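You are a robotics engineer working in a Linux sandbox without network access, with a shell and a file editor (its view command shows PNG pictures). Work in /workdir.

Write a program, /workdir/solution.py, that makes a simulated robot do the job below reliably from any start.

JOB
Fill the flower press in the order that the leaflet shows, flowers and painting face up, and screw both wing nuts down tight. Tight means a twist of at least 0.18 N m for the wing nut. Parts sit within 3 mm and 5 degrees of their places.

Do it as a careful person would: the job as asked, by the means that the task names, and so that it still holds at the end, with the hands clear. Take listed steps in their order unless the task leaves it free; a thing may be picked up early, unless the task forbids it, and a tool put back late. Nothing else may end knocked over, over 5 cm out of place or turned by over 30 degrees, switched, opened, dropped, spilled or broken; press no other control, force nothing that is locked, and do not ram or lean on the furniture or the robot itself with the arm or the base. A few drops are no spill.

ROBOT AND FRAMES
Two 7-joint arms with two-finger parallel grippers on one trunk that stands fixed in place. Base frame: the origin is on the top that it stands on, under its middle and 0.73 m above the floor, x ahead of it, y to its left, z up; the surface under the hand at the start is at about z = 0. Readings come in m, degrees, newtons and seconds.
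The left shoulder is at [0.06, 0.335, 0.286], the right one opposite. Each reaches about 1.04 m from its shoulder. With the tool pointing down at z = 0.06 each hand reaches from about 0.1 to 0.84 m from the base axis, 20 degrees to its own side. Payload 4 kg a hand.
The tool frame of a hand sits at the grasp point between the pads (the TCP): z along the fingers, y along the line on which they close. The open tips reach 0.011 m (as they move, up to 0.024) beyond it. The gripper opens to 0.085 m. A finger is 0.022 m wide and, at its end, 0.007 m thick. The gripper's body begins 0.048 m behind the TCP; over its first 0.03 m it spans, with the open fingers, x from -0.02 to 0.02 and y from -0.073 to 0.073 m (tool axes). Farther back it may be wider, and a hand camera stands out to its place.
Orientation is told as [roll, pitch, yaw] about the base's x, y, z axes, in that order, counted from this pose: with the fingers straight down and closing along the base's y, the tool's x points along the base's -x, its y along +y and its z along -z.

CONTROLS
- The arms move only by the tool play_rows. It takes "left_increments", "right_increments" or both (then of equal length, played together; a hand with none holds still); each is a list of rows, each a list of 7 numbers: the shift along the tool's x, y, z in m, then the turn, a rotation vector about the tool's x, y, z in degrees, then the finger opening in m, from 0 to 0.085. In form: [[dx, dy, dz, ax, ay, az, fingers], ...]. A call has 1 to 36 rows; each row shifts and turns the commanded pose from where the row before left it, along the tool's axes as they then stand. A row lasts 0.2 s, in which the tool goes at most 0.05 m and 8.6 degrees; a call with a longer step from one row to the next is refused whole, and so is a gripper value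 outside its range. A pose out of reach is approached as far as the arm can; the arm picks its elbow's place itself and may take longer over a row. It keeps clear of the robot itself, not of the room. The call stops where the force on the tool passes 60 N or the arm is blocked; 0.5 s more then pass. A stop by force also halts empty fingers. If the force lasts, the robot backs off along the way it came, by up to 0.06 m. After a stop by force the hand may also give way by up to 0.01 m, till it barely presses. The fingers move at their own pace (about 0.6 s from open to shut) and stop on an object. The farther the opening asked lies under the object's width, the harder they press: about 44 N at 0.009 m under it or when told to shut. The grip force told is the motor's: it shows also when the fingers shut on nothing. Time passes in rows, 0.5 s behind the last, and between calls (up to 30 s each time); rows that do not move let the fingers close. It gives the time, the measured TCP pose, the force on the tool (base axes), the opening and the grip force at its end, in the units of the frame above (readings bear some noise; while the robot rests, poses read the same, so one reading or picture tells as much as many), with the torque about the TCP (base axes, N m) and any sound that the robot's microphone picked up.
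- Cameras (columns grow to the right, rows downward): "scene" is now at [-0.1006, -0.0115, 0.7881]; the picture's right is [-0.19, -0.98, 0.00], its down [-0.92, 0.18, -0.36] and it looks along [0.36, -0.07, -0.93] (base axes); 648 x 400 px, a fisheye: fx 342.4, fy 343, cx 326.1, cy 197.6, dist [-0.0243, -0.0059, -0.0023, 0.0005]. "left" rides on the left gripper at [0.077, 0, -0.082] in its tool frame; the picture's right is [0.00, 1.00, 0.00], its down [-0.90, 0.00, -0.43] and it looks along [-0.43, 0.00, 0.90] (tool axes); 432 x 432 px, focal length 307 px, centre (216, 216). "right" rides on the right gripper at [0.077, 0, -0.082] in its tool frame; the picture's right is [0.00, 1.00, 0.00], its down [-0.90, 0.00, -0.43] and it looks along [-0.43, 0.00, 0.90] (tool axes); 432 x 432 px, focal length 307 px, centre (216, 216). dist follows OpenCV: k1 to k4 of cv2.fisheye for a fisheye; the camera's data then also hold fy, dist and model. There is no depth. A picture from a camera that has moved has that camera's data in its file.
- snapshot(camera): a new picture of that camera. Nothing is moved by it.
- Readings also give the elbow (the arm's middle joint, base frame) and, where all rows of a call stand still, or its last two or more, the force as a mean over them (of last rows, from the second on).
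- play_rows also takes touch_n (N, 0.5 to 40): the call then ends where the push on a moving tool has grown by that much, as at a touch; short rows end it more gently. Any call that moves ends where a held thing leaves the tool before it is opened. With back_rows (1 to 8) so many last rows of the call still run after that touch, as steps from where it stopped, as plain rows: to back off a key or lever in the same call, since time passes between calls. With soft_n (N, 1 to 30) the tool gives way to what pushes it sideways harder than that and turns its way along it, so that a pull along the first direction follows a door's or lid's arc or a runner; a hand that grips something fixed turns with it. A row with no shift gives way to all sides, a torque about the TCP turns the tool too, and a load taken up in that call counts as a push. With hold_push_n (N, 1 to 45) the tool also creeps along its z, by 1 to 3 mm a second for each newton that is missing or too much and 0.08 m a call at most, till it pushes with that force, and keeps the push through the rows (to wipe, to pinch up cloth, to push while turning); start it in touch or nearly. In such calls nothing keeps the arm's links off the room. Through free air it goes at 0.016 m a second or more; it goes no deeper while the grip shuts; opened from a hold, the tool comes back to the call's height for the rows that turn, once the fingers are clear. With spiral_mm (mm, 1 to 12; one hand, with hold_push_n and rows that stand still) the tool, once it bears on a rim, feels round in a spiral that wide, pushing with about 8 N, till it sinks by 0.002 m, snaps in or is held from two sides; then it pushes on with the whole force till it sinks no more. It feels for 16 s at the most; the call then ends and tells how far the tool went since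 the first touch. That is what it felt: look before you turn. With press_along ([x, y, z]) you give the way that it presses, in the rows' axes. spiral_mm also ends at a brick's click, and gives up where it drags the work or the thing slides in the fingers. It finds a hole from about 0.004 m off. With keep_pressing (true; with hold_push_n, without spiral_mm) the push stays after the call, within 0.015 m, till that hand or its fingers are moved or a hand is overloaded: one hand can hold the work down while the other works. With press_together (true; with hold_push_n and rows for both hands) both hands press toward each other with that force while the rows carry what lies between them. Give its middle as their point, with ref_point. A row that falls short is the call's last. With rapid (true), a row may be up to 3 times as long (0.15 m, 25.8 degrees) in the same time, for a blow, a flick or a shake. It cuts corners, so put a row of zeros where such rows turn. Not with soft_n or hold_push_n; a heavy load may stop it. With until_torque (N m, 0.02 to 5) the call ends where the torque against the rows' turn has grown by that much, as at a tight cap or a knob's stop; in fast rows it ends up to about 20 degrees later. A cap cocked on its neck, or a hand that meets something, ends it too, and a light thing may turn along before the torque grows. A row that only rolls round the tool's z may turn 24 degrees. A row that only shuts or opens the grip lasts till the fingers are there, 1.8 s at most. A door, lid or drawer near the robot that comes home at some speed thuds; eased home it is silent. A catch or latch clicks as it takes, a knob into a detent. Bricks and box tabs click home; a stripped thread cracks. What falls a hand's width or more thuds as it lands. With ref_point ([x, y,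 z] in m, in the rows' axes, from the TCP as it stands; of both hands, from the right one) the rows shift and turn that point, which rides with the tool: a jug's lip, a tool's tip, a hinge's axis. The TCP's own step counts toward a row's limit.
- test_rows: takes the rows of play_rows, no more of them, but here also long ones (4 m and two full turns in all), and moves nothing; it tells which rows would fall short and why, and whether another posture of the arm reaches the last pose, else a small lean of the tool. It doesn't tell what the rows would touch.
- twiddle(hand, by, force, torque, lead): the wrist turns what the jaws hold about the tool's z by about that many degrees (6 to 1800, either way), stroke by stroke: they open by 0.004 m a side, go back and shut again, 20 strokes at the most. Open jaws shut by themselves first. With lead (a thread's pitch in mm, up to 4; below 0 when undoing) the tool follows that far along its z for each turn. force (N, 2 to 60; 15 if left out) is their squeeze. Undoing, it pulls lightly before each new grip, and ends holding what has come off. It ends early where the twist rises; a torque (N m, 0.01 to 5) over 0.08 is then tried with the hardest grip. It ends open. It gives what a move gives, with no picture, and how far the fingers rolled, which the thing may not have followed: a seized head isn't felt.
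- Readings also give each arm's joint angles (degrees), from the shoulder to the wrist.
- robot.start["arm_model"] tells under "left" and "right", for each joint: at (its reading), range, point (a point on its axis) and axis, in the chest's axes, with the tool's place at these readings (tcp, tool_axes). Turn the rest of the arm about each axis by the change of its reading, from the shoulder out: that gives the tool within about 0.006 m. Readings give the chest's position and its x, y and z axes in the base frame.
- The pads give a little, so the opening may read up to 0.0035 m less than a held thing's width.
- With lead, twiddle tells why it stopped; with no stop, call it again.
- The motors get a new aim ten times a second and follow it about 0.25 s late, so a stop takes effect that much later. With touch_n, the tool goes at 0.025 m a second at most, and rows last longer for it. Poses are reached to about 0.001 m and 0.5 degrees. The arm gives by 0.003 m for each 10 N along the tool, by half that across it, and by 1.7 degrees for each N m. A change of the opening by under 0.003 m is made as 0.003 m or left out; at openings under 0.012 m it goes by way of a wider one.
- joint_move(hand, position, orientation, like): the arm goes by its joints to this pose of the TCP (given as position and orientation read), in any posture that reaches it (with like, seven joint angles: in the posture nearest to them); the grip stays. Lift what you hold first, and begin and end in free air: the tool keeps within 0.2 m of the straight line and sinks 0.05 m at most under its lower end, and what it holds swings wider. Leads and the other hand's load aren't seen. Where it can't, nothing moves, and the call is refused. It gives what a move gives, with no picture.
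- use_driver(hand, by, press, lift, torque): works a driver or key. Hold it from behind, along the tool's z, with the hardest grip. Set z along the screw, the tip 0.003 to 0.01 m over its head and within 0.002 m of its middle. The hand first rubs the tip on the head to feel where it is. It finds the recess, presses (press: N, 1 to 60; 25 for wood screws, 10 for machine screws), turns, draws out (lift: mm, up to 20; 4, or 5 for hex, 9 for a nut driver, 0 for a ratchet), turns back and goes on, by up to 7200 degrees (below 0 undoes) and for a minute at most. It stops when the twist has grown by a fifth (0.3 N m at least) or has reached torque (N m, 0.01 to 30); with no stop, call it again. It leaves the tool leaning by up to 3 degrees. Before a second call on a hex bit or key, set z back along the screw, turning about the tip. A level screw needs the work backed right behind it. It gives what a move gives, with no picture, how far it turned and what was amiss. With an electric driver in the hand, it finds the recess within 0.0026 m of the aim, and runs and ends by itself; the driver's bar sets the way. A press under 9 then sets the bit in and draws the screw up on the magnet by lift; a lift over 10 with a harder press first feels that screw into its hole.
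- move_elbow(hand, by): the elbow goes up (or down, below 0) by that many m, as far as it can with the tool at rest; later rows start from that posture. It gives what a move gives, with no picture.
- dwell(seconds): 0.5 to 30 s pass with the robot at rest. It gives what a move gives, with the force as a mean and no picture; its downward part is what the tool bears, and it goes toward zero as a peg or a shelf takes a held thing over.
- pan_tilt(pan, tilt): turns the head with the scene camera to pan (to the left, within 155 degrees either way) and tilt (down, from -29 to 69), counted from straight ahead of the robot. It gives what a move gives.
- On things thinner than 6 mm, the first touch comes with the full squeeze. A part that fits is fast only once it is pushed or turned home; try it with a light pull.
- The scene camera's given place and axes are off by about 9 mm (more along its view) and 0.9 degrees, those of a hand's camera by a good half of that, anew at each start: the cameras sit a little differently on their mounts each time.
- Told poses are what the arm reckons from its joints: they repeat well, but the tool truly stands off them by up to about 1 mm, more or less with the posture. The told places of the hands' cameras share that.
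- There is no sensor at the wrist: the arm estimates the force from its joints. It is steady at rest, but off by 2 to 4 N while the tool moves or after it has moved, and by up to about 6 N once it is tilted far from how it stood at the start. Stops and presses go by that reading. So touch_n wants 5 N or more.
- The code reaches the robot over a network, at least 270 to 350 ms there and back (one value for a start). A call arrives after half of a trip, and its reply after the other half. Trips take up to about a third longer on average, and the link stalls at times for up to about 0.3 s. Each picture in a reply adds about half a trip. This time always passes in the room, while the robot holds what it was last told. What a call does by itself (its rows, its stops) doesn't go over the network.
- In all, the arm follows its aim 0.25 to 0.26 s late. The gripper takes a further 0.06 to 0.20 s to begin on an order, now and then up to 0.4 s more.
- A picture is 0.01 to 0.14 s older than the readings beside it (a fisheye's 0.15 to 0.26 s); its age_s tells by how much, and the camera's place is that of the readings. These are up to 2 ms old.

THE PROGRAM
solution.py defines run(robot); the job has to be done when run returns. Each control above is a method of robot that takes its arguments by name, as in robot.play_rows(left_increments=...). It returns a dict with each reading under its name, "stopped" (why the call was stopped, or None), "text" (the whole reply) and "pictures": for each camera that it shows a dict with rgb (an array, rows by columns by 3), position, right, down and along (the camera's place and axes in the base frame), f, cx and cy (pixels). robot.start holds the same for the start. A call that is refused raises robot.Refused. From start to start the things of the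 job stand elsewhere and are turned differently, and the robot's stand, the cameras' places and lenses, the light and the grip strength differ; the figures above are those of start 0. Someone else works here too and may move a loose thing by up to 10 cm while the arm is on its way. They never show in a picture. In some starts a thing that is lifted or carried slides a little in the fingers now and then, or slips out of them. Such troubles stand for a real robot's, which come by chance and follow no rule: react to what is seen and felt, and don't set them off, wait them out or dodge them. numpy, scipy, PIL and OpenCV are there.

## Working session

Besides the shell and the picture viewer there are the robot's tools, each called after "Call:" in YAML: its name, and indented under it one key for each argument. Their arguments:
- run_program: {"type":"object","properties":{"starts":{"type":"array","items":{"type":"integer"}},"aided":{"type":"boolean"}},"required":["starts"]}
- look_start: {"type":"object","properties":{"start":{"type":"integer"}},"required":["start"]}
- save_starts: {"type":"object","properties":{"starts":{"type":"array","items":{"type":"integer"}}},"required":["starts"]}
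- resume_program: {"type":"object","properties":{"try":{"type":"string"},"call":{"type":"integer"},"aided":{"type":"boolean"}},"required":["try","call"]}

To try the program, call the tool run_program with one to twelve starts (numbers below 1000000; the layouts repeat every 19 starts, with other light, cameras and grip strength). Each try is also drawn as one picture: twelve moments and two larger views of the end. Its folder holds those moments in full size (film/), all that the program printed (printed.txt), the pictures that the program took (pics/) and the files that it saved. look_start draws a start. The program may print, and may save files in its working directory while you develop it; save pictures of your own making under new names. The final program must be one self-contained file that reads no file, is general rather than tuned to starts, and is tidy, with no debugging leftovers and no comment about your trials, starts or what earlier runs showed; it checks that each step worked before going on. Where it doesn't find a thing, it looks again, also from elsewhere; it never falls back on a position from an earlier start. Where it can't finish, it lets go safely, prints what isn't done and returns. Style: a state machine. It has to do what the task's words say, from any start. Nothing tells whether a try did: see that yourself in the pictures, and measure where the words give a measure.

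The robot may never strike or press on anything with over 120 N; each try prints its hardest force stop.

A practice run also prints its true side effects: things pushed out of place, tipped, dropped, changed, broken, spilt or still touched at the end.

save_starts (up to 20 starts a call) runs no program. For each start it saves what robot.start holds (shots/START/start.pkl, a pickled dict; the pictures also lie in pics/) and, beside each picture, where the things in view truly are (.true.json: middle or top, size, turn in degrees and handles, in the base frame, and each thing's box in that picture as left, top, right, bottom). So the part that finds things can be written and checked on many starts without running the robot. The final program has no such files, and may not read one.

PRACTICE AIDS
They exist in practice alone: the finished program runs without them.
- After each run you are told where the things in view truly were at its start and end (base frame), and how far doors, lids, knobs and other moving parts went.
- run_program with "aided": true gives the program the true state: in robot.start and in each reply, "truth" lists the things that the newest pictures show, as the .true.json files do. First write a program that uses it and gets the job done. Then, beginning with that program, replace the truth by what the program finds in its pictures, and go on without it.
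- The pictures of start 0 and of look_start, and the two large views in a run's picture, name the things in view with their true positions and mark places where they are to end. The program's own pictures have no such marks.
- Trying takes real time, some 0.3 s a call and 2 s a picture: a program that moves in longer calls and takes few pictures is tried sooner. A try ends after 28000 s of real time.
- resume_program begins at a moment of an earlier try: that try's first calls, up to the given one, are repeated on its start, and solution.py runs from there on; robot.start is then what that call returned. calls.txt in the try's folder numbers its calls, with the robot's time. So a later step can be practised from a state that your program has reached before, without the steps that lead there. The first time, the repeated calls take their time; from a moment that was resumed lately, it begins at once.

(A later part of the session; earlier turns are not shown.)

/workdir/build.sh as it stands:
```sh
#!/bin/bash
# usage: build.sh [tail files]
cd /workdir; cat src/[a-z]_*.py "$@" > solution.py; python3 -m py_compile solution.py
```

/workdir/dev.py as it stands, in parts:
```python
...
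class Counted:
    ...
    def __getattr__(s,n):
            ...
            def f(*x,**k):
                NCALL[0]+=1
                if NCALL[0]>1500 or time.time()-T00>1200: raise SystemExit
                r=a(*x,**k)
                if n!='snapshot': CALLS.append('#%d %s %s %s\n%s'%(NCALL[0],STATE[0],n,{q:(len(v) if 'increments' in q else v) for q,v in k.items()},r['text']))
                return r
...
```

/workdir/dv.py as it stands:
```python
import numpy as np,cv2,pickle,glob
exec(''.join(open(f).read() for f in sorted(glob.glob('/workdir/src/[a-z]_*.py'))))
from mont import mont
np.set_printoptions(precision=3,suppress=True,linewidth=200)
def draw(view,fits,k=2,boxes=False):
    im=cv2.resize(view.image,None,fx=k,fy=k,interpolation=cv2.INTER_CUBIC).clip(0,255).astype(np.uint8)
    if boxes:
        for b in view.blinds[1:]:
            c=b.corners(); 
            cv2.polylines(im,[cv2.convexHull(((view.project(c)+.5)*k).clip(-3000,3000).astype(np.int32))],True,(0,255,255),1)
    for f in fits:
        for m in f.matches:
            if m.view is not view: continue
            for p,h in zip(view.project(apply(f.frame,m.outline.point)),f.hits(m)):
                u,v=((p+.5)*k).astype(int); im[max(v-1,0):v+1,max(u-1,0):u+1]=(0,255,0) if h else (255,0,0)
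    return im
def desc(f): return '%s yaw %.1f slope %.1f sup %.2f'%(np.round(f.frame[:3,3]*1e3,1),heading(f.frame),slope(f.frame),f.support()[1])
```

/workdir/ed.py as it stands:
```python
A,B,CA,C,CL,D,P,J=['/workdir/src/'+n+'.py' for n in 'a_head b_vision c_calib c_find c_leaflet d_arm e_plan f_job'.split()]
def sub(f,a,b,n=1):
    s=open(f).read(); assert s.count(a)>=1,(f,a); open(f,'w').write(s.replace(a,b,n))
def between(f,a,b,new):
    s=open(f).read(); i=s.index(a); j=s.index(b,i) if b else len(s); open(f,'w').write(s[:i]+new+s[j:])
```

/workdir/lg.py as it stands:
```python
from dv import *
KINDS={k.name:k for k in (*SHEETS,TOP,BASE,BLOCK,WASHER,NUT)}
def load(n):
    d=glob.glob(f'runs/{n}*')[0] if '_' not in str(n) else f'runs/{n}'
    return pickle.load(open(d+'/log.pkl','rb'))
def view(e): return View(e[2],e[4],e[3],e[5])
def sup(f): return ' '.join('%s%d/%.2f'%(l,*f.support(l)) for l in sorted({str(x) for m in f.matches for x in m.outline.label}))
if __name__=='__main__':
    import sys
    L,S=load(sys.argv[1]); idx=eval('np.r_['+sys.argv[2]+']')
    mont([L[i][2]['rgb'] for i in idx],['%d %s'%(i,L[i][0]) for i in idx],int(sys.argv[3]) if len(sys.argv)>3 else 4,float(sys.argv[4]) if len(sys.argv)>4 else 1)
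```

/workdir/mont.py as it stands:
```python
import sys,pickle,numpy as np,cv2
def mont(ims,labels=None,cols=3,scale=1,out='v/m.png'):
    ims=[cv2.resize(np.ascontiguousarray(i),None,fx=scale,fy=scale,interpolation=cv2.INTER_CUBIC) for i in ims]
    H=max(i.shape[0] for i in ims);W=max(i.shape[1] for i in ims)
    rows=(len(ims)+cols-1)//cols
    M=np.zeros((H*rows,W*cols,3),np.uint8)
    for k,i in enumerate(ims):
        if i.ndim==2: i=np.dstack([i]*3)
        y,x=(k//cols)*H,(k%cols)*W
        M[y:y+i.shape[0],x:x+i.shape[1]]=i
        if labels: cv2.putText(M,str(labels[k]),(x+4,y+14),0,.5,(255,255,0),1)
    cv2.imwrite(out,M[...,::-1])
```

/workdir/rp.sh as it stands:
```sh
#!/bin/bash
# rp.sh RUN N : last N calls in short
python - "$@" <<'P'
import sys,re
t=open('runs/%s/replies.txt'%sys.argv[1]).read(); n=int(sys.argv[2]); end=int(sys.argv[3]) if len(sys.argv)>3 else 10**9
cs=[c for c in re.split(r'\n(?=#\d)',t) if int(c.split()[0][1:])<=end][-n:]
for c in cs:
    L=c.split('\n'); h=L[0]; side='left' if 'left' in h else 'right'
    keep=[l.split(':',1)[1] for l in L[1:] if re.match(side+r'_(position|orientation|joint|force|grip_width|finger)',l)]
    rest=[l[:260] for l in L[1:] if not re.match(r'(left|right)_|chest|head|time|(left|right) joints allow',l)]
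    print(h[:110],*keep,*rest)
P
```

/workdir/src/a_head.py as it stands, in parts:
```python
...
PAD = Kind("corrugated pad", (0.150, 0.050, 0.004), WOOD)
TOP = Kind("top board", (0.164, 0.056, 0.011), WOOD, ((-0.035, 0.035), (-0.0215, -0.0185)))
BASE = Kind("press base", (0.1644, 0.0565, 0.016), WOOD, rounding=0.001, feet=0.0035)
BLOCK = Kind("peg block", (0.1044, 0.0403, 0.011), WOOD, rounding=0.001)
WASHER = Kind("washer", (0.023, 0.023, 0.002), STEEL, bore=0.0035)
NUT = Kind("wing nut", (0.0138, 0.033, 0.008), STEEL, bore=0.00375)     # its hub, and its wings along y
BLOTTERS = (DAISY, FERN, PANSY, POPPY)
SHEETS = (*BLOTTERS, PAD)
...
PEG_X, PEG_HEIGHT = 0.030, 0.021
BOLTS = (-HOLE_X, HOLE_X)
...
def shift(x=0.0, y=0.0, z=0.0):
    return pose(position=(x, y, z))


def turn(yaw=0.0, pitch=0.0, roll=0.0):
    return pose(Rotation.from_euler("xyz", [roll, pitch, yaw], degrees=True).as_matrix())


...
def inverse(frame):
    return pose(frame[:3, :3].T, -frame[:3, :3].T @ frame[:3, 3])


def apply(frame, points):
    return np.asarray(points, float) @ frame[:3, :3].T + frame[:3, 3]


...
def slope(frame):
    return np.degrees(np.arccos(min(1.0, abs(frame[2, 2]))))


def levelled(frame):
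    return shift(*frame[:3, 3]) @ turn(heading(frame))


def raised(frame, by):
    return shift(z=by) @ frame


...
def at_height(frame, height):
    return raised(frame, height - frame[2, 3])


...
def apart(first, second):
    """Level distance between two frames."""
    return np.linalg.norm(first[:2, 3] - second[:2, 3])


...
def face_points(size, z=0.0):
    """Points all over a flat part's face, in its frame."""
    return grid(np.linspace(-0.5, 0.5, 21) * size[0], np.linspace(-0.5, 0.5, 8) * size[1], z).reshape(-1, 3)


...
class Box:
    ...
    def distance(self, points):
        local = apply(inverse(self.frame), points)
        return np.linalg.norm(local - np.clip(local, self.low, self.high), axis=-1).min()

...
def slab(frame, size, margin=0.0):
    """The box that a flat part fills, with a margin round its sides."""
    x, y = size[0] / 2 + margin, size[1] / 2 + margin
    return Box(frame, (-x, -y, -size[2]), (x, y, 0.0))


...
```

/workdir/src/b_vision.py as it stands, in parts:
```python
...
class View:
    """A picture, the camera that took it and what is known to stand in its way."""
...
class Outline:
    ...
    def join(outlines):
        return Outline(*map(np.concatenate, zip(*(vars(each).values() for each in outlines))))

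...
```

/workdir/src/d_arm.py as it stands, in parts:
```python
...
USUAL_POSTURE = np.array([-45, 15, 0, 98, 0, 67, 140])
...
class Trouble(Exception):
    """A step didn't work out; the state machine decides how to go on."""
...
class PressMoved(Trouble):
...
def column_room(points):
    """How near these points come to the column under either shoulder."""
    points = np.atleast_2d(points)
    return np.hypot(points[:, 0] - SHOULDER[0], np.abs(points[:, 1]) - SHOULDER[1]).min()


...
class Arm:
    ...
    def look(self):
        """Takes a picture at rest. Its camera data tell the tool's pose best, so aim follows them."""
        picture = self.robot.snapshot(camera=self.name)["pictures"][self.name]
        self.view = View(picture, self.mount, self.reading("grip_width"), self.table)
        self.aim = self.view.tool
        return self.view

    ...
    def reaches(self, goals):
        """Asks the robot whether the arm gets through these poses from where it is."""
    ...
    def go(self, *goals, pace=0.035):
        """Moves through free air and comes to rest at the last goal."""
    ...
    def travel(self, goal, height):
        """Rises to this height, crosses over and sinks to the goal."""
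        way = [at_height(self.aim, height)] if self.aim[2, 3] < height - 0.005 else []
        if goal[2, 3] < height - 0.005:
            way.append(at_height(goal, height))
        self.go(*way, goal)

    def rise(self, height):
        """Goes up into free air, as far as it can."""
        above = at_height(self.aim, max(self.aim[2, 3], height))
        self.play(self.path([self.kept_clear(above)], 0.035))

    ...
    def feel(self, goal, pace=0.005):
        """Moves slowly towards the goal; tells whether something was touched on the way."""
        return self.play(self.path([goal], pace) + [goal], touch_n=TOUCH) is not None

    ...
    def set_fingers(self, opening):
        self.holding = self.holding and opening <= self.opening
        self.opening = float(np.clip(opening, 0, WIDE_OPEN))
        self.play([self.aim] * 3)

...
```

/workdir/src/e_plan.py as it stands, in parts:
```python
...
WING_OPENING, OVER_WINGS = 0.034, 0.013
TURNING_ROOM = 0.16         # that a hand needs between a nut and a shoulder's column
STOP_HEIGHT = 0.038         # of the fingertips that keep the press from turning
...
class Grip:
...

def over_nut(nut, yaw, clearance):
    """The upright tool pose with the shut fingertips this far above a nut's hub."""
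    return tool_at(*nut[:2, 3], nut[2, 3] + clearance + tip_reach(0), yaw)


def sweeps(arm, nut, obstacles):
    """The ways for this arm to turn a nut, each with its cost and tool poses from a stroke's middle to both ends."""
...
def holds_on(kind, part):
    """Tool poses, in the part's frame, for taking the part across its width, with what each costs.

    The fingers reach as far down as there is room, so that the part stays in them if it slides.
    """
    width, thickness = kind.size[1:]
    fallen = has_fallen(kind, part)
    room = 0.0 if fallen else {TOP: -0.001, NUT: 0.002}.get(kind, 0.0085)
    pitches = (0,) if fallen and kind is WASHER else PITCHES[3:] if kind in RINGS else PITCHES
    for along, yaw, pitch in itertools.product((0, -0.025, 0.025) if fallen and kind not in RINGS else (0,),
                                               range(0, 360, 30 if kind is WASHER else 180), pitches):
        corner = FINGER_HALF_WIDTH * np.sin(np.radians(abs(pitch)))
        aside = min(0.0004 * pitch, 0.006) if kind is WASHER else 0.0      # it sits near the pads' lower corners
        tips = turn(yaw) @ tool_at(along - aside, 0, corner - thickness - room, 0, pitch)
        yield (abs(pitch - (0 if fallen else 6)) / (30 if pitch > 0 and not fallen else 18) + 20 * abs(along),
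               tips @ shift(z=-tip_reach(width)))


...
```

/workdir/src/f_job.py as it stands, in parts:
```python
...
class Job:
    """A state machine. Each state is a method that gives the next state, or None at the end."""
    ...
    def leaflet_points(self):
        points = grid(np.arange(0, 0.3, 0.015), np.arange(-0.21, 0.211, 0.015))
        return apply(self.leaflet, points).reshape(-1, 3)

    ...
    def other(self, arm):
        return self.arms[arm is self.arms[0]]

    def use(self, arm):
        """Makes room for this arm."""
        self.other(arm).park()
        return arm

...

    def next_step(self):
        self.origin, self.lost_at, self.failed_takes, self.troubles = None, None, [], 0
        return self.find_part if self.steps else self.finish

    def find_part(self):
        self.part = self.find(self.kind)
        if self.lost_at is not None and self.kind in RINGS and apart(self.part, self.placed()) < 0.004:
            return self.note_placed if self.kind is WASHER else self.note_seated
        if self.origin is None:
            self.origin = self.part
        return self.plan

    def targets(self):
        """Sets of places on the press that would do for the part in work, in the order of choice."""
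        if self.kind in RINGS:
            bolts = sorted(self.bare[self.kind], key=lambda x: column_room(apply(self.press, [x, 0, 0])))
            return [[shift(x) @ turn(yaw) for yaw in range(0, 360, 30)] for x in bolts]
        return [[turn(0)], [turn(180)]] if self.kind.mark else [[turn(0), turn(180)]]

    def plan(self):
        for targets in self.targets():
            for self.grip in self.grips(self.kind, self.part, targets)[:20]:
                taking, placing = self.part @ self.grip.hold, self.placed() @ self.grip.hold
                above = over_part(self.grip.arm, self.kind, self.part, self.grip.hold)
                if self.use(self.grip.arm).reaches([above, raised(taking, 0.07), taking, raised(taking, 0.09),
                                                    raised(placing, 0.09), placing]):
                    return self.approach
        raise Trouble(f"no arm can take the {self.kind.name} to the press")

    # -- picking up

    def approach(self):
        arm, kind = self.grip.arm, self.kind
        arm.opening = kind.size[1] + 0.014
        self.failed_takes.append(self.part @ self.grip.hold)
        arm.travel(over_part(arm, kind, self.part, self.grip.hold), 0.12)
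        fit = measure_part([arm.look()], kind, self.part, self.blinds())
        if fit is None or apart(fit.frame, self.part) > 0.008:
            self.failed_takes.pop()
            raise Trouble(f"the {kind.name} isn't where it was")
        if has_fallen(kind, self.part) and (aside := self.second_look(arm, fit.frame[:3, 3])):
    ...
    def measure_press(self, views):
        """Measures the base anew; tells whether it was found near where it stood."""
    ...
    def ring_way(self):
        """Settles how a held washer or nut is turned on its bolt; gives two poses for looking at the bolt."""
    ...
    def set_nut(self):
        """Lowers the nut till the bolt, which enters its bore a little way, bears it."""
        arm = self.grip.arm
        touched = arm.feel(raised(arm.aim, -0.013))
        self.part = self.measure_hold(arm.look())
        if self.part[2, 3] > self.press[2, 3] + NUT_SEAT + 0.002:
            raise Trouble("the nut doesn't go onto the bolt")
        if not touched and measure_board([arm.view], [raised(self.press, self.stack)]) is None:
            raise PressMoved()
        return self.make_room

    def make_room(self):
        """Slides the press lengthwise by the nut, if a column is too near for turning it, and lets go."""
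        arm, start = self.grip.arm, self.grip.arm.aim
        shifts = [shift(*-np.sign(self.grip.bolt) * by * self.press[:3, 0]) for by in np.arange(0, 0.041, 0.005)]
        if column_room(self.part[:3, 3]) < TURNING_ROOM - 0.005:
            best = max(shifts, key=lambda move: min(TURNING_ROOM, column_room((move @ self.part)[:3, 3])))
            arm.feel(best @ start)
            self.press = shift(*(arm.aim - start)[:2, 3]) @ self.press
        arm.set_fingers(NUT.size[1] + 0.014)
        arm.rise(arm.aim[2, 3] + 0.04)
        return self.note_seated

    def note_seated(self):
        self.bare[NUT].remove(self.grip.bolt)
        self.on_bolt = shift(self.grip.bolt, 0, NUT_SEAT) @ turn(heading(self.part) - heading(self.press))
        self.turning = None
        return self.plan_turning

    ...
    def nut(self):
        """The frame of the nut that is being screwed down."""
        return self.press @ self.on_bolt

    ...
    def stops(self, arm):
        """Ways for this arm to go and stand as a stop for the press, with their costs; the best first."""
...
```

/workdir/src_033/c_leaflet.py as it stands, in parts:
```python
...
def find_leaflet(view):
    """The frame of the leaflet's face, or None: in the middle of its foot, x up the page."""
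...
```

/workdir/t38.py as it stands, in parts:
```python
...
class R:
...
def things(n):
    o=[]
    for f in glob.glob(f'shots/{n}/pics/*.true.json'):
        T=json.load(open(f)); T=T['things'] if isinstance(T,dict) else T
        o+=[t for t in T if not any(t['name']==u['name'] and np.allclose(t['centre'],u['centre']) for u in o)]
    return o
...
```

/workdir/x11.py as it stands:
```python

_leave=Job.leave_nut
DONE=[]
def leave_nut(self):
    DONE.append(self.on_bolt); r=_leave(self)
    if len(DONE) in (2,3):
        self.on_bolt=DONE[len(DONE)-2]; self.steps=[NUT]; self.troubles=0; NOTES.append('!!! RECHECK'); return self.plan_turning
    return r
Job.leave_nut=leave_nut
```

```bash
cd /workdir; sed -i 's/time.time()-T00>1200/time.time()-T00>3000/' dev.py; cat t38.py; ./rp.sh 042_start1 30 311 | cut -c1-330 | tail -22
```

```text
from lg import *
import json,sys,time
from multiprocessing import Pool
L,S=load('040_start10'); V0=view(L[92])
class R:
    def __init__(s,n): s.start=pickle.load(open(f'shots/{n}/start.pkl','rb'))
    def test_rows(s,**k): return {'text':''}
def things(n):
    o=[]
    for f in glob.glob(f'shots/{n}/pics/*.true.json'):
        T=json.load(open(f)); T=T['things'] if isinstance(T,dict) else T
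        o+=[t for t in T if not any(t['name']==u['name'] and np.allclose(t['centre'],u['centre']) for u in o)]
    return o
def one(n):
    T=things(n); j=Job(R(n)); t=[t for t in T if t['name']=='flower press base'][0]
    j.press=shift(*t['centre'][:2],.016)@turn(t['yaw']); j.layers=[*BLOTTERS,PAD,PAD,PAD,PAD,TOP]
    j.leaflet=find_leaflet(View(j.robot.start['pictures']['scene']))
    if j.leaflet is None: j.leaflet=shift(.55,0,0)@turn(0,-60)
    for a in j.arms: a.view=V0; a.aim=a.parking; a.reply=dict(a.reply); a.reply[a.name+'_joint angles']=USUAL_POSTURE
    out='%2d '%n
    for kind,name in((WASHER,'steel washer'),(NUT,'wing nut')):
        j.steps=[kind]
        for t in [t for t in T if t['name']==name]:
            j.part=shift(*t['centre'][:2],PEG_HEIGHT+kind.size[2])@turn(t['yaw']+90)
            for tg in j.targets():
                g=j.grips(kind,j.part,tg)
                if not g: out+=' NONE'; continue
                j.grip=g[0]; a=j.grip.arm; a.aim=j.part@j.grip.hold; a.opening=kind.size[1]-.004
                out+=' %s%d/%.1f'%(a.name[0],round(slope(j.grip.hold)),j.grip.cost)
                try: w=j.ring_way(); out+=':%.0f'%(apart(*w)*100)
                except Trouble: out+=':NOLOOK'
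        out+=' |'
    for tg in j.targets():
        x=tg[0][0,3]; j.grip=Grip(j.arms[0],np.eye(4),shift(x),0); j.on_bolt=shift(x,0,.055); r0=column_room(j.nut[:3,3])
        if r0<TURNING_ROOM-.01:
            sh=[shift(*-np.sign(x)*by*j.press[:3,0]) for by in np.arange(0,.041,.005)]
            j.press=max(sh,key=lambda m:min(TURNING_ROOM,column_room((m@j.nut)[:3,3])))@j.press
        sc={a:next((c for c,_ in j.stops(j.other(a))),4) for a in j.arms}
        o=sorted([(c+sc[t.arm],c,t) for a in j.arms for c,t,_ in sweeps(a,j.nut,j.leaflet_points())],key=lambda o:o[0])
        out+=' room%.0f>%.0f '%(r0*1e3,column_room(j.nut[:3,3])*1e3)+('%s%d c%.1f stop%.1f n%d'%(o[0][2].arm.name[0],o[0][2].span,o[0][1],sc[o[0][2].arm],len(o)) if o else 'NOSWEEP')
    return out
if __name__=='__main__':
    t=time.time(); print('\n'.join(Pool(2).map(one,range(19)))); print(time.time()-t)
#281 take play_rows {'right_increments': 2}  [0.4267, 0.2036, 0.0222]  [0.1, 7.9, -82.4]  [0.3, 1.3, 2.9]  0.0561  18.9  [48.2, 58.8, -9.8, 66.1, 3.8, 49.7, 42.4]
#282 take play_rows {'right_increments': 4}  [0.4264, 0.203, 0.03]  [0.1, 7.9, -82.4]  [1.2, 1.8, -1.5]  0.0561  18.2  [48.2, 58.1, -9.9, 66.1, 3.8, 50.5, 42.4]
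#283 carry test_rows {'right_increments': 10} every row is in reach
#284 carry play_rows {'right_increments': 16}  [0.1992, 0.1799, 0.151]  [0.0, 8.3, -156.4]  [-0.9, 0.3, -0.8]  0.0561  18.1  [88.2, 35.1, 15.5, 89.3, -2.9, 51.6, -50.5]
#286 line_up play_rows {'right_increments': 7}  [0.2087, 0.2778, 0.0934]  [0.7, 8.0, -156.8]  [0.5, 0.8, -0.2]  0.0561  18.5  [86.4, 51.4, 14.1, 67.7, -4.8, 57.7, -52.3]
#288 line_up play_rows {'right_increments': 5}  [0.2088, 0.2768, 0.0936]  [0.7, 8.0, -156.8]  [0.3, 0.4, -1.7]  0.0561  18.0  [86.4, 51.2, 14.1, 68.0, -4.8, 57.6, -52.3]
#290 line_up play_rows {'right_increments': 5}  [0.2079, 0.2775, 0.0934]  [0.0, 7.7, -156.9]  [-0.7, 1.2, -0.6]  0.0561  18.7  [86.0, 51.0, 13.7, 68.4, -5.2, 57.0, -52.0]
#292 line_up play_rows {'right_increments': 5}  [0.209, 0.2774, 0.0938]  [0.0, 7.7, -156.4]  [-0.7, 0.7, -0.8]  0.0561  18.3  [85.8, 51.0, 13.5, 68.4, -5.0, 57.0, -51.4]
#294 line_up play_rows {'right_increments': 5}  [0.2077, 0.2771, 0.0932]  [-0.2, 8.4, -156.4]  [-0.7, 0.7, -0.7]  0.0561  18.4  [86.3, 50.6, 13.7, 69.5, -4.8, 55.7, -51.9]
#296 thread play_rows {'right_increments': 5, 'touch_n': 6.0}  [0.208, 0.2769, 0.0741]  [-0.2, 8.3, -156.4]  [-0.4, 1.5, -1.2]  0.0561  18.4  [86.2, 52.0, 13.5, 70.5, -4.9, 53.3, -51.9]
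#298 lay_down play_rows {'right_increments': 3, 'touch_n': 6.0}  [0.2082, 0.2768, 0.0669]  [-0.2, 8.3, -156.4]  [-0.6, 1.2, -0.7]  0.0561  18.7  [86.2, 52.5, 13.4, 70.7, -5.0, 52.6, -52.0]
#299 lay_down play_rows {'right_increments': 2}  [0.2082, 0.2769, 0.0671]  [-0.2, 8.3, -156.4]  [-0.5, 1.4, 0.0]  0.0704  0.1  [86.2, 52.5, 13.4, 70.7, -5.0, 52.6, -52.0]
#300 lay_down play_rows {'right_increments': 5}  [0.2078, 0.2776, 0.1572]  [-0.2, 8.4, -156.5]  [0.3, 1.5, -0.4]  0.0704  0.0  [86.8, 46.6, 15.2, 65.0, -4.9, 64.2, -51.2]
#302 find_part test_rows {'right_increments': 13} every row is in reach
#303 find_part play_rows {'right_increments': 13}  [0.3767, -0.0636, 0.1647]  [0.1, 23.9, 174.5]  [-1.1, -0.3, 0.0]  0.0853  0.0  [86.7, 21.1, 40.6, 121.8, 12.4, 28.5, -65.4]
#305 plan test_rows {'right_increments': 18} right hand would fall short: row 16, 17, 18 (row 16: the arm would meet the other arm; short by 0.006 m and 1.0 degrees; no clear posture reaches the last pose from here; it does with the tool turned by [15.0, -2.0, 2.0] degrees about the base axes)
#306 plan test_rows {'right_increments': 22} right hand would fall short: row 20, 21, 22 (row 20: the arm would meet the other arm; short by 0.006 m and 1.0 degrees; no clear posture reaches the last pose from here; it does with the tool turned by [15.0, -2.0, 2.0] degrees about the base axes)
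#307 plan test_rows {'right_increments': 32} right hand would fall short: row 30, 31, 32 (row 30: the arm would meet the other arm; short by 0.005 m and 2.0 degrees; no clear posture reaches the last pose from here; it does with the tool turned by [15.0, -2.0, 2.0] degrees about the base axes)
#308 plan test_rows {'right_increments': 20} right hand would fall short: row 18, 19, 20 (row 18: the arm would meet the other arm; short by 0.006 m and 1.0 degrees; no clear posture reaches the last pose from here; it does with the tool turned by [15.0, -2.0, 2.0] degrees about the base axes)
#309 plan test_rows {'right_increments': 25} right hand would fall short: row 23, 24, 25 (row 23: the arm would meet the other arm; short by 0.006 m and 2.0 degrees; no clear posture reaches the last pose from here; it does with the tool turned by [15.0, -2.0, 2.0] degrees about the base axes)
#310 plan test_rows {'right_increments': 28} right hand would fall short: row 26, 27, 28 (row 26: the arm would meet the other arm; short by 0.006 m and 2.0 degrees; no clear posture reaches the last pose from here; it does with the tool turned by [15.0, -2.0, 2.0] degrees about the base axes)
#311 plan test_rows {'right_increments': 33} right hand would fall short: row 29 (row 29: the arm would meet the other arm; short by 0.008 m and 0.0 degrees; no clear posture reaches the last pose from here; it does with the tool turned by [15.0, -2.0, 2.0] degrees about the base axes)
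```

```bash
cd /workdir; cat lg.py; cat > t40.py <<'E'
from t38 import *
import cv2
tiles=[]
for n in range(19):
    T=things(n); im=np.full((500,330,3),255,np.uint8)
    px=lambda p:(int((p[0]+.02)*500),int((.72-p[1])*500))
    for t in T:
        if 'size' not in t: continue
        f=shift(*t['centre'])@turn(t['yaw']); s=np.array(t['size'])/2
        c=apply(f,[[s[0],s[1],0],[-s[0],s[1],0],[-s[0],-s[1],0],[s[0],-s[1],0]])
        col=(0,0,255) if 'base' in t['name'] else (0,150,0) if 'rest' in t['name'] else (90,90,90)
        cv2.polylines(im,[np.array([px(p) for p in c])],True,col,1)
        if 'base' in t['name']:
            r=[column_room(apply(f,[x,0,0])) for x in BOLTS]; print(n,np.round(t['centre'],3),t['yaw'],np.round(r,3))
    cv2.circle(im,px((.06,.335)),28,(255,0,0),1); cv2.circle(im,px((.06,.335)),80,(255,200,200),1)
    cv2.putText(im,str(n),(5,490),0,.7,(0,0,0),2); tiles.append(im)
tiles.append(tiles[0]*0+255)
cv2.imwrite('v/m.png',np.vstack([np.hstack(tiles[i:i+5]) for i in range(0,20,5)]))
print([ (t['name'],t['size']) for t in things(1) if 'rest' in t['name'] or 'block' in t['name']])
E
python t40.py
```

```text
from dv import *
KINDS={k.name:k for k in (*SHEETS,TOP,BASE,BLOCK,WASHER,NUT)}
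def load(n):
    d=glob.glob(f'runs/{n}*')[0] if '_' not in str(n) else f'runs/{n}'
    return pickle.load(open(d+'/log.pkl','rb'))
def view(e): return View(e[2],e[4],e[3],e[5])
def sup(f): return ' '.join('%s%d/%.2f'%(l,*f.support(l)) for l in sorted({str(x) for m in f.matches for x in m.outline.label}))
if __name__=='__main__':
    import sys
    L,S=load(sys.argv[1]); idx=eval('np.r_['+sys.argv[2]+']')
    mont([L[i][2]['rgb'] for i in idx],['%d %s'%(i,L[i][0]) for i in idx],int(sys.argv[3]) if len(sys.argv)>3 else 4,float(sys.argv[4]) if len(sys.argv)>4 else 1)
0 [ 0.294 -0.053  0.034] 75.0 [0.311 0.413]
1 [0.209 0.277 0.034] -157.0 [0.209 0.123]
2 [0.313 0.17  0.034] -27.0 [0.24  0.364]
3 [0.2   0.195 0.034] 128.0 [0.26  0.137]
4 [0.238 0.146 0.034] 109.0 [0.317 0.205]
5 [0.196 0.06  0.034] 161.0 [0.354 0.266]
6 [ 0.228 -0.224  0.034] -15.0 [0.167 0.247]
7 [0.238 0.062 0.034] -108.0 [0.291 0.368]
8 [ 0.279 -0.013  0.034] 10.0 [0.349 0.435]
9 [ 0.343 -0.173  0.034] 91.0 [0.301 0.36 ]
10 [0.178 0.185 0.034] 152.0 [0.249 0.136]
11 [ 0.312 -0.003  0.034] -15.0 [0.375 0.444]
12 [ 0.241 -0.015  0.034] 17.0 [0.325 0.41 ]
13 [ 0.395 -0.015  0.034] 155.0 [0.489 0.427]
14 [ 0.177 -0.181  0.034] 170.0 [0.229 0.174]
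15 [0.23  0.019 0.034] 139.0 [0.381 0.302]
16 [0.211 0.244 0.034] -157.0 [0.219 0.149]
17 [0.301 0.05  0.034] -76.0 [0.319 0.414]
18 [0.264 0.305 0.034] -131.0 [0.245 0.18 ]
[('peg block', [0.104, 0.04, 0.025]), ('drying rest', [0.27, 0.11, 0.016])]
```

View /workdir/v/m.png

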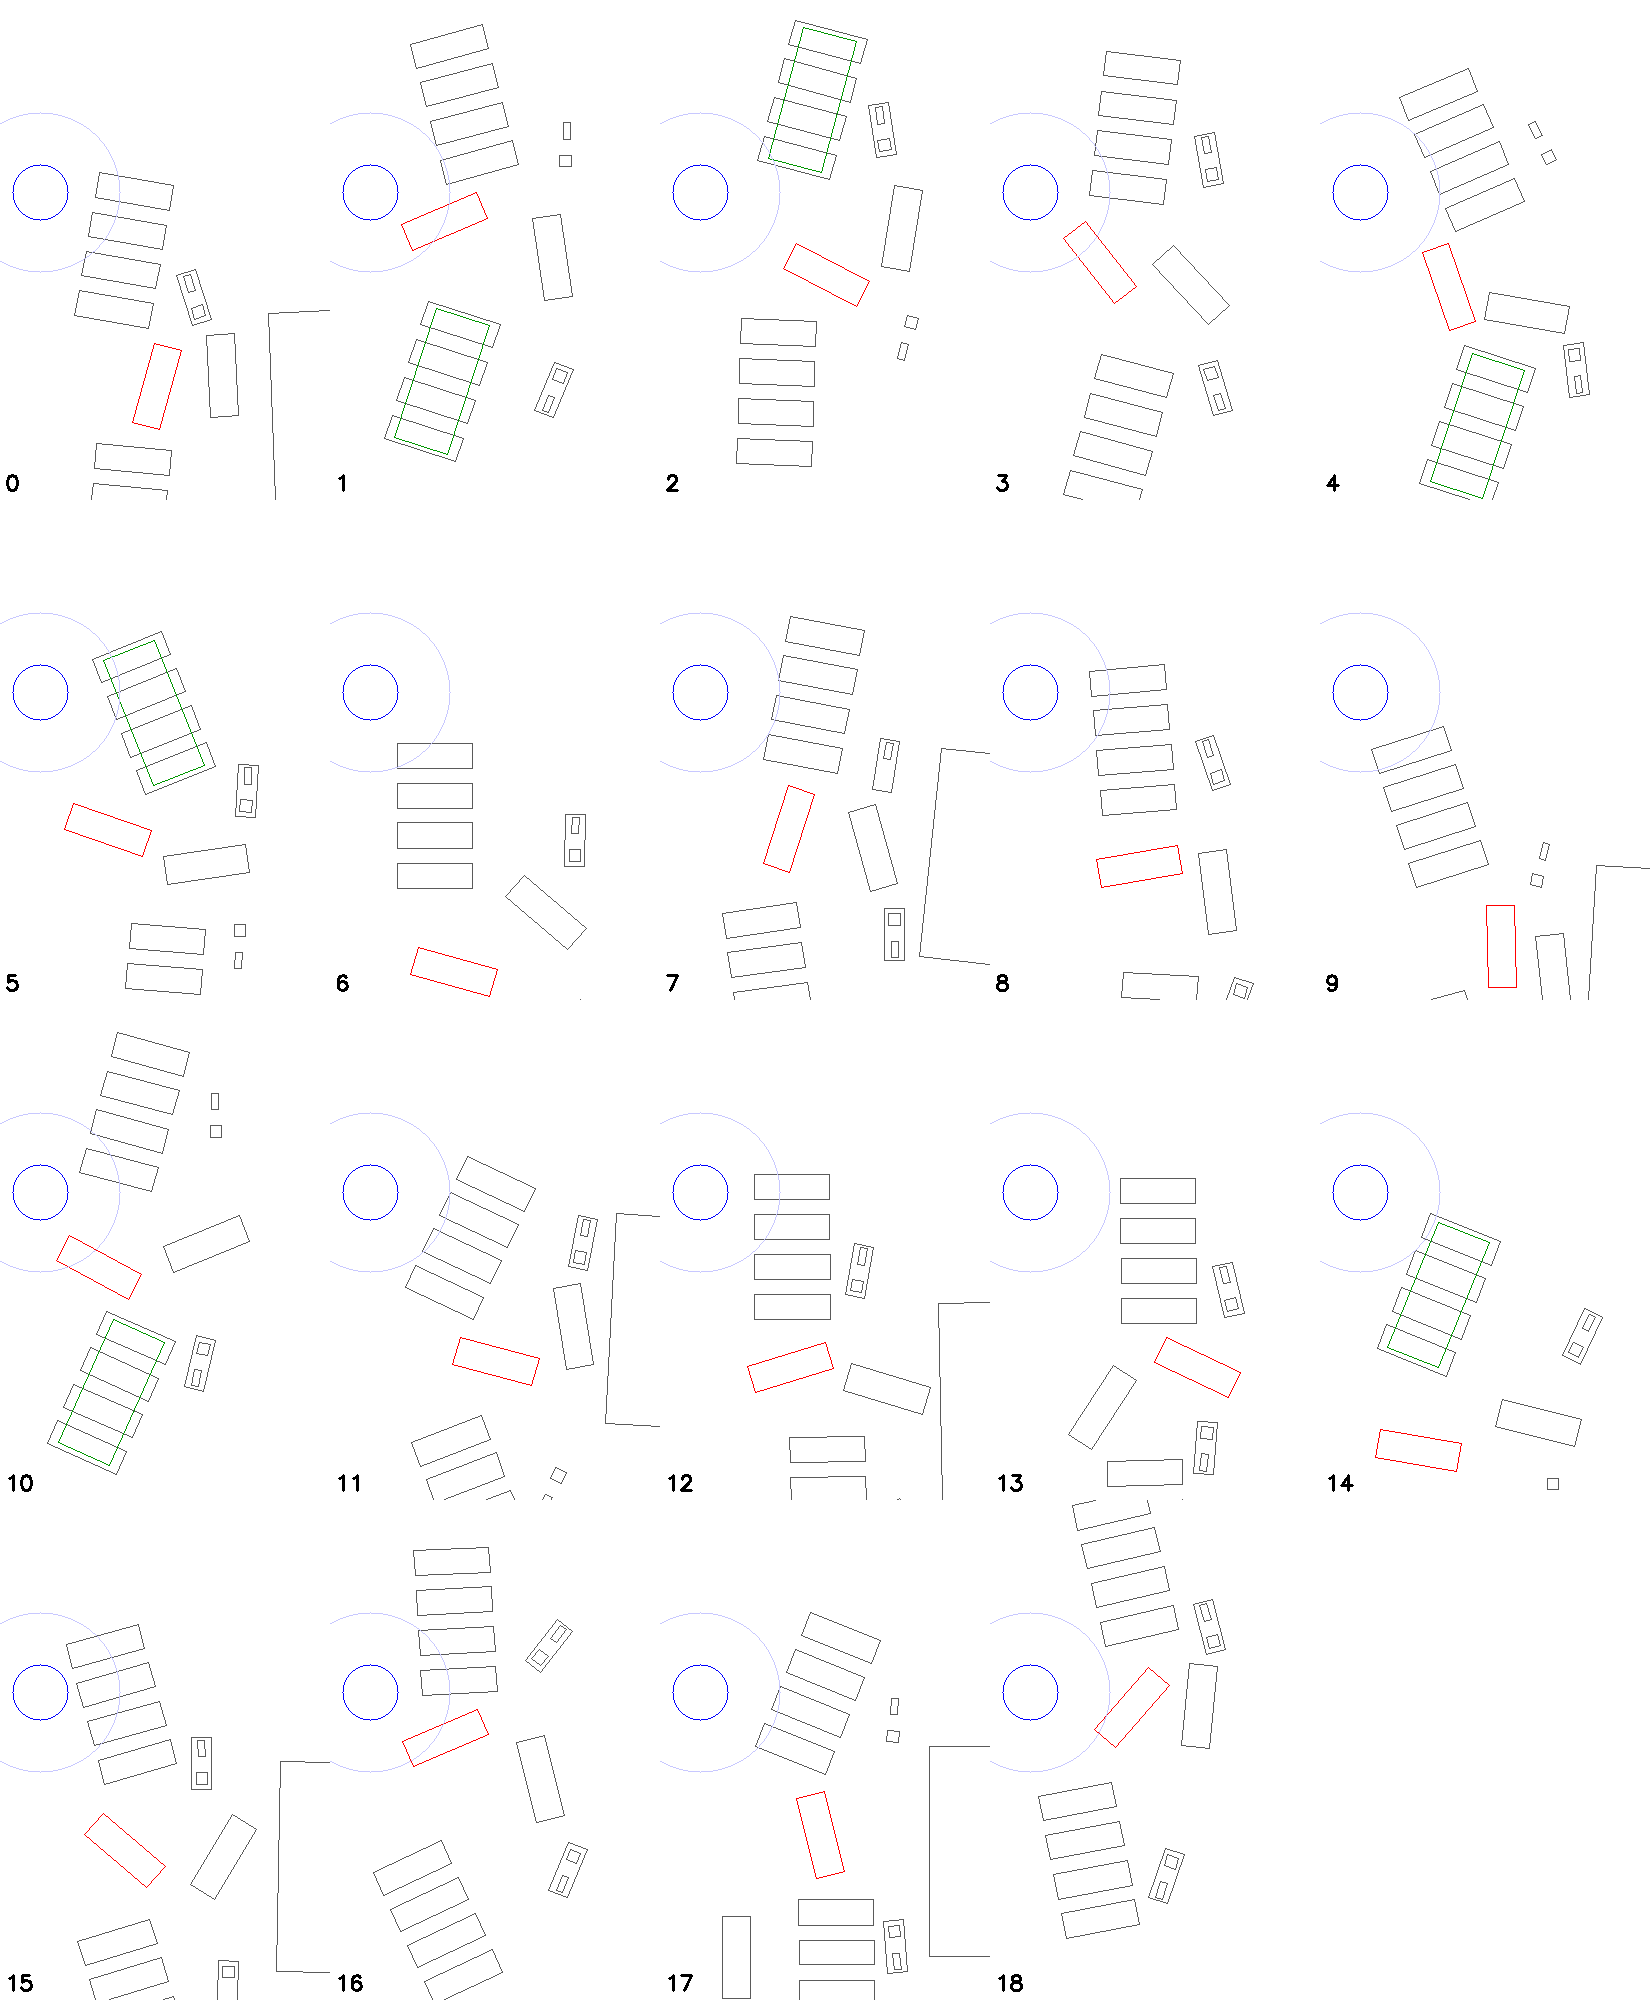

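```bash
cd /workdir; cp -r src src_042; python - <<'E'
from ed import *
sub(P,"""TURNING_ROOM = 0.16         # that a hand needs between a nut and a shoulder's column""",
"""BOLT_ROOM = 0.16            # that a hand needs between a bolt and a shoulder's column""")
sub(P,'''def over_nut(nut''','''def bolt_room(press):
    return column_room(apply(press, [[x, 0, 0] for x in BOLTS]))


def roomier(press, neighbours):
    """The base's frame after a small shift away from the columns that keeps it off these points."""
    def merit(frame):
        return (min(bolt_room(frame), BOLT_ROOM + 0.01) - 0.2 * apart(frame, press)
                + 2 * min(slab(frame, BASE.size).distance(neighbours), 0.015))

    return max((shift(*apply(turn(yaw), [by, 0, 0])) @ press
                for yaw in range(0, 360, 10) for by in np.arange(0, 0.046, 0.005)), key=merit)


def over_nut(nut''')
sub(P,"{TOP: -0.001, NUT: 0.002}","{TOP: -0.001, BASE: -0.004, NUT: 0.002}")
between(J,"    def next_step(self):","    def find_part(self):",'''    def next_step(self):
        self.origin, self.lost_at, self.failed_takes, self.troubles = None, None, [], 0
        if not self.steps:
            return self.finish
        return self.make_room if bolt_room(self.press) < BOLT_ROOM - 0.005 else self.find_part

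    def neighbours(self):
        """Points on the loose parts, and where the fingers will have to go beside them."""
        return np.vstack([self.leaflet_points()] + [
            apply(at_height(frame, 0.01), face_points(size))
            for kind in (*SHEETS, TOP, BLOCK) for frame in self.places[kind]
            for size in (kind.size, (0.03, kind.size[1] + 0.05))])

    def make_room(self):
        """Shifts the press a little, as a shoulder's column leaves a hand no room over one of its bolts."""
        goal, width = roomier(self.press, self.neighbours()), BASE.size[1]
        grips = self.grips(BASE, self.press, [raised(inverse(self.press) @ goal, -BASE.size[2] - self.stack)])
        for grip in grips[:20] if apart(goal, self.press) > 0.007 else ():
            arm, taking = self.use(grip.arm), self.press @ grip.hold
            if not arm.reaches([raised(taking, 0.1), taking, goal @ grip.hold]):
                continue
            arm.opening = width + 0.014
            arm.travel(raised(taking, 0.1), 0.12)
            if not self.measure_press([arm.look()]):
                raise PressMoved()
            taking = at_height(levelled(self.press), BASE.size[2]) @ grip.hold
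            arm.go(raised(taking, 0.02 + self.stack))
            if arm.feel(taking):
                raise Trouble("a finger has met something beside the press")
            arm.set_fingers(width - 0.004)
            arm.go(raised(taking, 0.002), raised(goal @ grip.hold, 0.002), goal @ grip.hold, pace=0.01)
            arm.set_fingers(width + 0.014)
            arm.go(raised(arm.aim, 0.1))
            self.press = goal
            if not self.measure_press([arm.look()]):
                raise PressMoved()
            break
        return self.find_part

''')
between(J,"        return self.make_room\n\n    def make_room(self):\n        \"\"\"Slides","    def note_seated",'''        arm.set_fingers(NUT.size[1] + 0.014)
        arm.rise(arm.aim[2, 3] + 0.04)
        return self.note_seated

''')
sub(J,'''"""Lowers the nut till the bolt, which enters its bore a little way, bears it."""''','''"""Lowers the nut till the bolt, which enters its bore a little way, bears it, and lets go."""''')
E
grep -n TURNING_ROOM src/*.py; cat > t41.py <<'E'
from t38 import *
def one(n):
    T=things(n); j=Job(R(n)); t=[t for t in T if t['name']=='flower press base'][0]
    j.press=shift(*t['centre'][:2],.016)@turn(t['yaw'])
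    j.leaflet=find_leaflet(View(j.robot.start['pictures']['scene']))
    if j.leaflet is None: j.leaflet=shift(.55,0,0)@turn(0,-60)
    for a in j.arms: a.view=V0; a.aim=a.parking; a.reply=dict(a.reply); a.reply[a.name+'_joint angles']=USUAL_POSTURE
    nm={TOP:'painted top board'}
    j.places={k:[shift(*t['centre'])@turn(t['yaw']) for t in T if t['name']==nm.get(k,k.name)] for k in (*SHEETS,TOP,BLOCK)}
    out='%2d '%n
    if bolt_room(j.press)<BOLT_ROOM-.005:
        N=j.neighbours(); g=roomier(j.press,N); gr=j.grips(BASE,j.press,[raised(inverse(j.press)@g,-BASE.size[2])])
        out+='shift %s room %.0f clear %.0f>%.0f grips %d %s%d/%.1f|'%(np.round((g-j.press)[:2,3]*1e3),bolt_room(g)*1e3,slab(j.press,BASE.size).distance(N)*1e3,slab(g,BASE.size).distance(N)*1e3,len(gr),gr[0].arm.name[0],slope(gr[0].hold),gr[0].cost); j.press=g
    for k in SHEETS:
        for p in j.places[k]:
            j.steps=[k]; j.layers=[PAD]*7; g=j.grips(k,p,[turn(0),turn(180)]); out+=' %.1f'%g[0].cost if g else ' NONE'
    j.layers=[*BLOTTERS,PAD,PAD,PAD,PAD,TOP]; out+=' |'
    for kind,name in((WASHER,'steel washer'),(NUT,'wing nut')):
        j.steps=[kind]
        for t in [t for t in T if t['name']==name]:
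            j.part=shift(*t['centre'][:2],PEG_HEIGHT+kind.size[2])@turn(t['yaw']+90)
            for tg in j.targets():
                g=j.grips(kind,j.part,tg)
                if not g: out+=' NONE'; continue
                j.grip=g[0]; a=j.grip.arm; a.aim=j.part@j.grip.hold; a.opening=kind.size[1]-.004
                out+=' %s%d/%.1f'%(a.name[0],round(slope(j.grip.hold)),j.grip.cost)
                cnt=[0]
                def no(w): cnt[0]+=1; return False
                a.reaches=no
                try: j.ring_way()
                except Trouble: out+=':%d'%cnt[0]
        out+=' |'
    for tg in j.targets():
        x=tg[0][0,3]; j.grip=Grip(j.arms[0],np.eye(4),shift(x),0); j.on_bolt=shift(x,0,.055)
        sc={a:next((c for c,_ in j.stops(j.other(a))),4) for a in j.arms}
        o=sorted([(c+sc[t.arm],c,t) for a in j.arms for c,t,_ in sweeps(a,j.nut,j.leaflet_points())],key=lambda o:o[0])
        out+=' room%.0f '%(column_room(j.nut[:3,3])*1e3)+('%s%d c%.1f stop%.1f n%d'%(o[0][2].arm.name[0],o[0][2].span,o[0][1],sc[o[0][2].arm],len(o)) if o else 'NOSWEEP')
    return out
if __name__=='__main__':
    t=time.time(); print('\n'.join(Pool(2).map(one,eval(sys.argv[1])))); print(time.time()-t)
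E
cat dv.py | head -20; ./build.sh; python t41.py 'range(19)'
```

```text
import numpy as np,cv2,pickle,glob
exec(''.join(open(f).read() for f in sorted(glob.glob('/workdir/src/[a-z]_*.py'))))
from mont import mont
np.set_printoptions(precision=3,suppress=True,linewidth=200)
def draw(view,fits,k=2,boxes=False):
    im=cv2.resize(view.image,None,fx=k,fy=k,interpolation=cv2.INTER_CUBIC).clip(0,255).astype(np.uint8)
    if boxes:
        for b in view.blinds[1:]:
            c=b.corners(); 
            cv2.polylines(im,[cv2.convexHull(((view.project(c)+.5)*k).clip(-3000,3000).astype(np.int32))],True,(0,255,255),1)
    for f in fits:
        for m in f.matches:
            if m.view is not view: continue
            for p,h in zip(view.project(apply(f.frame,m.outline.point)),f.hits(m)):
                u,v=((p+.5)*k).astype(int); im[max(v-1,0):v+1,max(u-1,0):u+1]=(0,255,0) if h else (255,0,0)
    return im
def desc(f): return '%s yaw %.1f slope %.1f sup %.2f'%(np.round(f.frame[:3,3]*1e3,1),heading(f.frame),slope(f.frame),f.support()[1])
 0  0.8 1.8 0.5 0.9 2.1 0.9 2.1 1.8 | l8/0.7:20 l8/0.6:20 r8/0.6:20 r8/0.7:20 | l8/0.7:20 l8/0.6:20 r8/0.7:20 r8/0.8:20 | room311 r195 c0.1 stop-0.3 n136 room413 l195 c0.1 stop2.7 n136
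 1 shift [ 34. -29.] room 168 clear 9>43 grips 17 r8/2.5| 1.7 1.1 1.4 1.8 0.7 0.7 0.7 1.3 | l22/1.2:9 l8/0.7:15 r8/0.9:20 r8/0.9:18 | l22/1.3:12 l8/0.7:15 r8/0.9:20 r8/0.9:18 | room168 r195 c0.1 stop0.6 n68 room249 l195 c0.3 stop3.4 n136
 2  1.4 1.2 1.7 1.0 0.6 0.6 0.6 0.9 | l8/0.7:12 l8/0.7:20 l8/0.8:12 l8/0.7:20 | l8/0.8:15 l8/0.8:20 l8/0.9:15 l8/0.7:20 | room240 l195 c0.6 stop-0.8 n136 room364 r195 c0.1 stop-0.7 n136
 3 shift [ 18. -30.] room 170 clear 52>43 grips 14 r8/2.4| 1.7 1.5 1.6 1.4 0.6 0.6 0.9 1.3 | l22/1.2:12 l8/0.7:20 r8/0.9:20 r8/0.8:20 | l16/1.8:9 l8/0.8:20 r8/0.9:20 r8/0.8:20 | room170 r195 c0.2 stop4.0 n68 room294 r195 c0.1 stop-0.5 n136
 4  1.6 1.4 1.2 1.6 0.7 0.7 0.7 0.9 | l16/1.0:14 l8/0.8:20 r8/1.0:20 l8/0.8:20 | l16/1.2:12 l8/0.8:20 r8/1.0:20 r8/0.9:20 | room205 r195 c0.1 stop4.0 n68 room317 r195 c0.1 stop-0.6 n136
 5  0.5 1.4 0.6 0.8 0.6 0.6 0.8 1.5 | l8/0.9:20 l8/0.8:20 r8/0.9:20 r8/0.8:20 | l8/0.9:20 l8/0.8:20 r8/0.9:20 r8/0.8:20 | room266 l195 c0.1 stop-0.5 n136 room354 l195 c0.1 stop1.8 n136
 6  0.7 1.1 0.7 0.9 2.2 1.8 1.9 1.2 | l8/1.0:20 l8/0.9:20 r22/1.2:9 r8/0.7:15 | l8/1.0:20 l8/0.9:20 r22/1.3:12 r8/0.7:15 | room167 l195 c0.3 stop-0.7 n68 room247 r195 c0.3 stop-0.6 n136
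 7  1.4 1.1 2.3 1.3 0.5 0.9 1.0 2.3 | r8/0.8:20 r8/0.8:20 | l8/0.7:20 l8/0.8:20 r8/0.8:20 r8/0.8:20 | room291 l195 c0.1 stop0.2 n136 room368 r195 c0.1 stop-0.2 n136
 8  0.5 1.6 0.5 0.8 0.6 1.1 1.4 1.1 | l8/0.8:20 l8/0.7:20 r8/0.8:20 r8/0.8:20 | l8/0.8:20 l8/0.7:20 r8/0.9:20 r8/0.8:20 | room349 l195 c0.1 stop-0.5 n136 room435 r195 c0.1 stop1.2 n136
 9  0.6 1.1 0.6 0.9 1.8 2.1 1.8 1.0 | r8/0.7:20 r8/0.6:20 r8/0.7:20 r8/0.8:20 | l8/0.8:20 l8/0.7:20 r8/0.7:20 r8/0.9:20 | room301 r195 c0.1 stop-0.5 n136 room360 l195 c0.1 stop0.8 n136
10 shift [ 42. -15.] room 172 clear 33>18 grips 18 r8/2.4| 1.7 0.9 2.0 1.3 1.3 0.6 0.8 0.9 | l22/1.3:12 l8/0.8:20 r8/0.8:20 l8/0.7:20 | l22/1.3:12 l8/0.9:20 r8/0.8:20 r8/0.7:20 | room172 r195 c0.1 stop1.5 n68 room290 r195 c0.1 stop0.0 n136
11  0.9 1.4 0.5 1.3 0.5 0.9 1.8 1.4 | l8/0.8:20 l8/0.8:20 r8/0.8:20 r8/0.7:20 | l8/0.8:20 l8/0.8:20 r8/0.8:20 r8/0.7:20 | room375 l195 c0.1 stop-0.7 n136 room444 r195 c0.1 stop0.2 n136
12  0.6 1.8 0.7 0.8 0.5 0.6 1.4 1.2 | l8/0.7:20 l8/0.6:20 r8/0.8:20 r8/0.8:20 | l8/0.7:20 l8/0.6:20 r8/0.9:20 r8/0.9:20 | room325 l195 c0.1 stop-0.5 n136 room410 r195 c0.1 stop0.5 n136
13  0.6 1.3 2.3 0.6 0.6 0.9 1.4 1.4 | l8/0.7:20 l8/0.7:20 r8/0.6:20 r8/0.6:20 | l8/0.7:20 l8/0.7:20 r8/0.7:20 r8/0.6:20 | room427 l195 c0.1 stop-0.7 n136 room489 r195 c0.1 stop-0.7 n136
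14  0.6 1.5 0.6 0.7 1.6 2.2 2.3 1.9 | l8/1.0:20 l8/0.9:20 r22/1.3:12 r8/0.7:12 | l8/1.1:20 l8/1.0:20 r16/1.3:12 r8/0.7:12 | room174 l195 c0.1 stop-0.6 n68 room229 r195 c1.0 stop-0.1 n136
15  1.0 2.2 0.7 1.5 0.7 0.9 1.8 1.6 | l8/0.7:20 l8/0.6:20 r8/0.8:20 r8/0.7:20 | l8/0.7:20 l8/0.7:20 | room302 l195 c0.1 stop-0.4 n136 room381 r195 c0.1 stop-0.1 n136
16 shift [  4. -25.] room 171 clear 14>38 grips 19 r8/2.4| 2.1 2.1 2.4 2.2 0.6 0.6 0.8 1.5 | l22/1.2:12 l8/0.6:12 r8/1.0:20 l8/0.9:12 | l22/1.3:12 l8/0.7:12 r8/0.9:20 r8/0.9:20 | room171 r195 c0.1 stop0.6 n68 room231 l195 c0.9 stop0.6 n136
17  1.6 1.0 0.8 1.4 1.6 0.6 0.7 1.1 | l8/0.7:20 l8/0.8:20 r8/0.8:20 r8/0.7:20 | l8/0.7:20 l8/0.8:20 r8/0.8:20 r8/0.7:20 | room319 l195 c0.1 stop0.6 n136 room414 r195 c0.1 stop-0.6 n136
18  2.0 1.3 1.9 1.2 0.7 0.7 0.7 0.8 | l22/1.2:11 l8/0.6:12 r8/0.8:20 l8/0.9:12 | l16/1.1:10 l8/0.6:17 r8/0.8:20 l8/1.0:17 | room180 r195 c0.1 stop0.2 n68 room245 l195 c0.4 stop0.9 n68
50.8575553894043
```

```bash
cd /workdir; ./build.sh dev.py x11.py && python -c "import solution"
```

```text
(no output)
```

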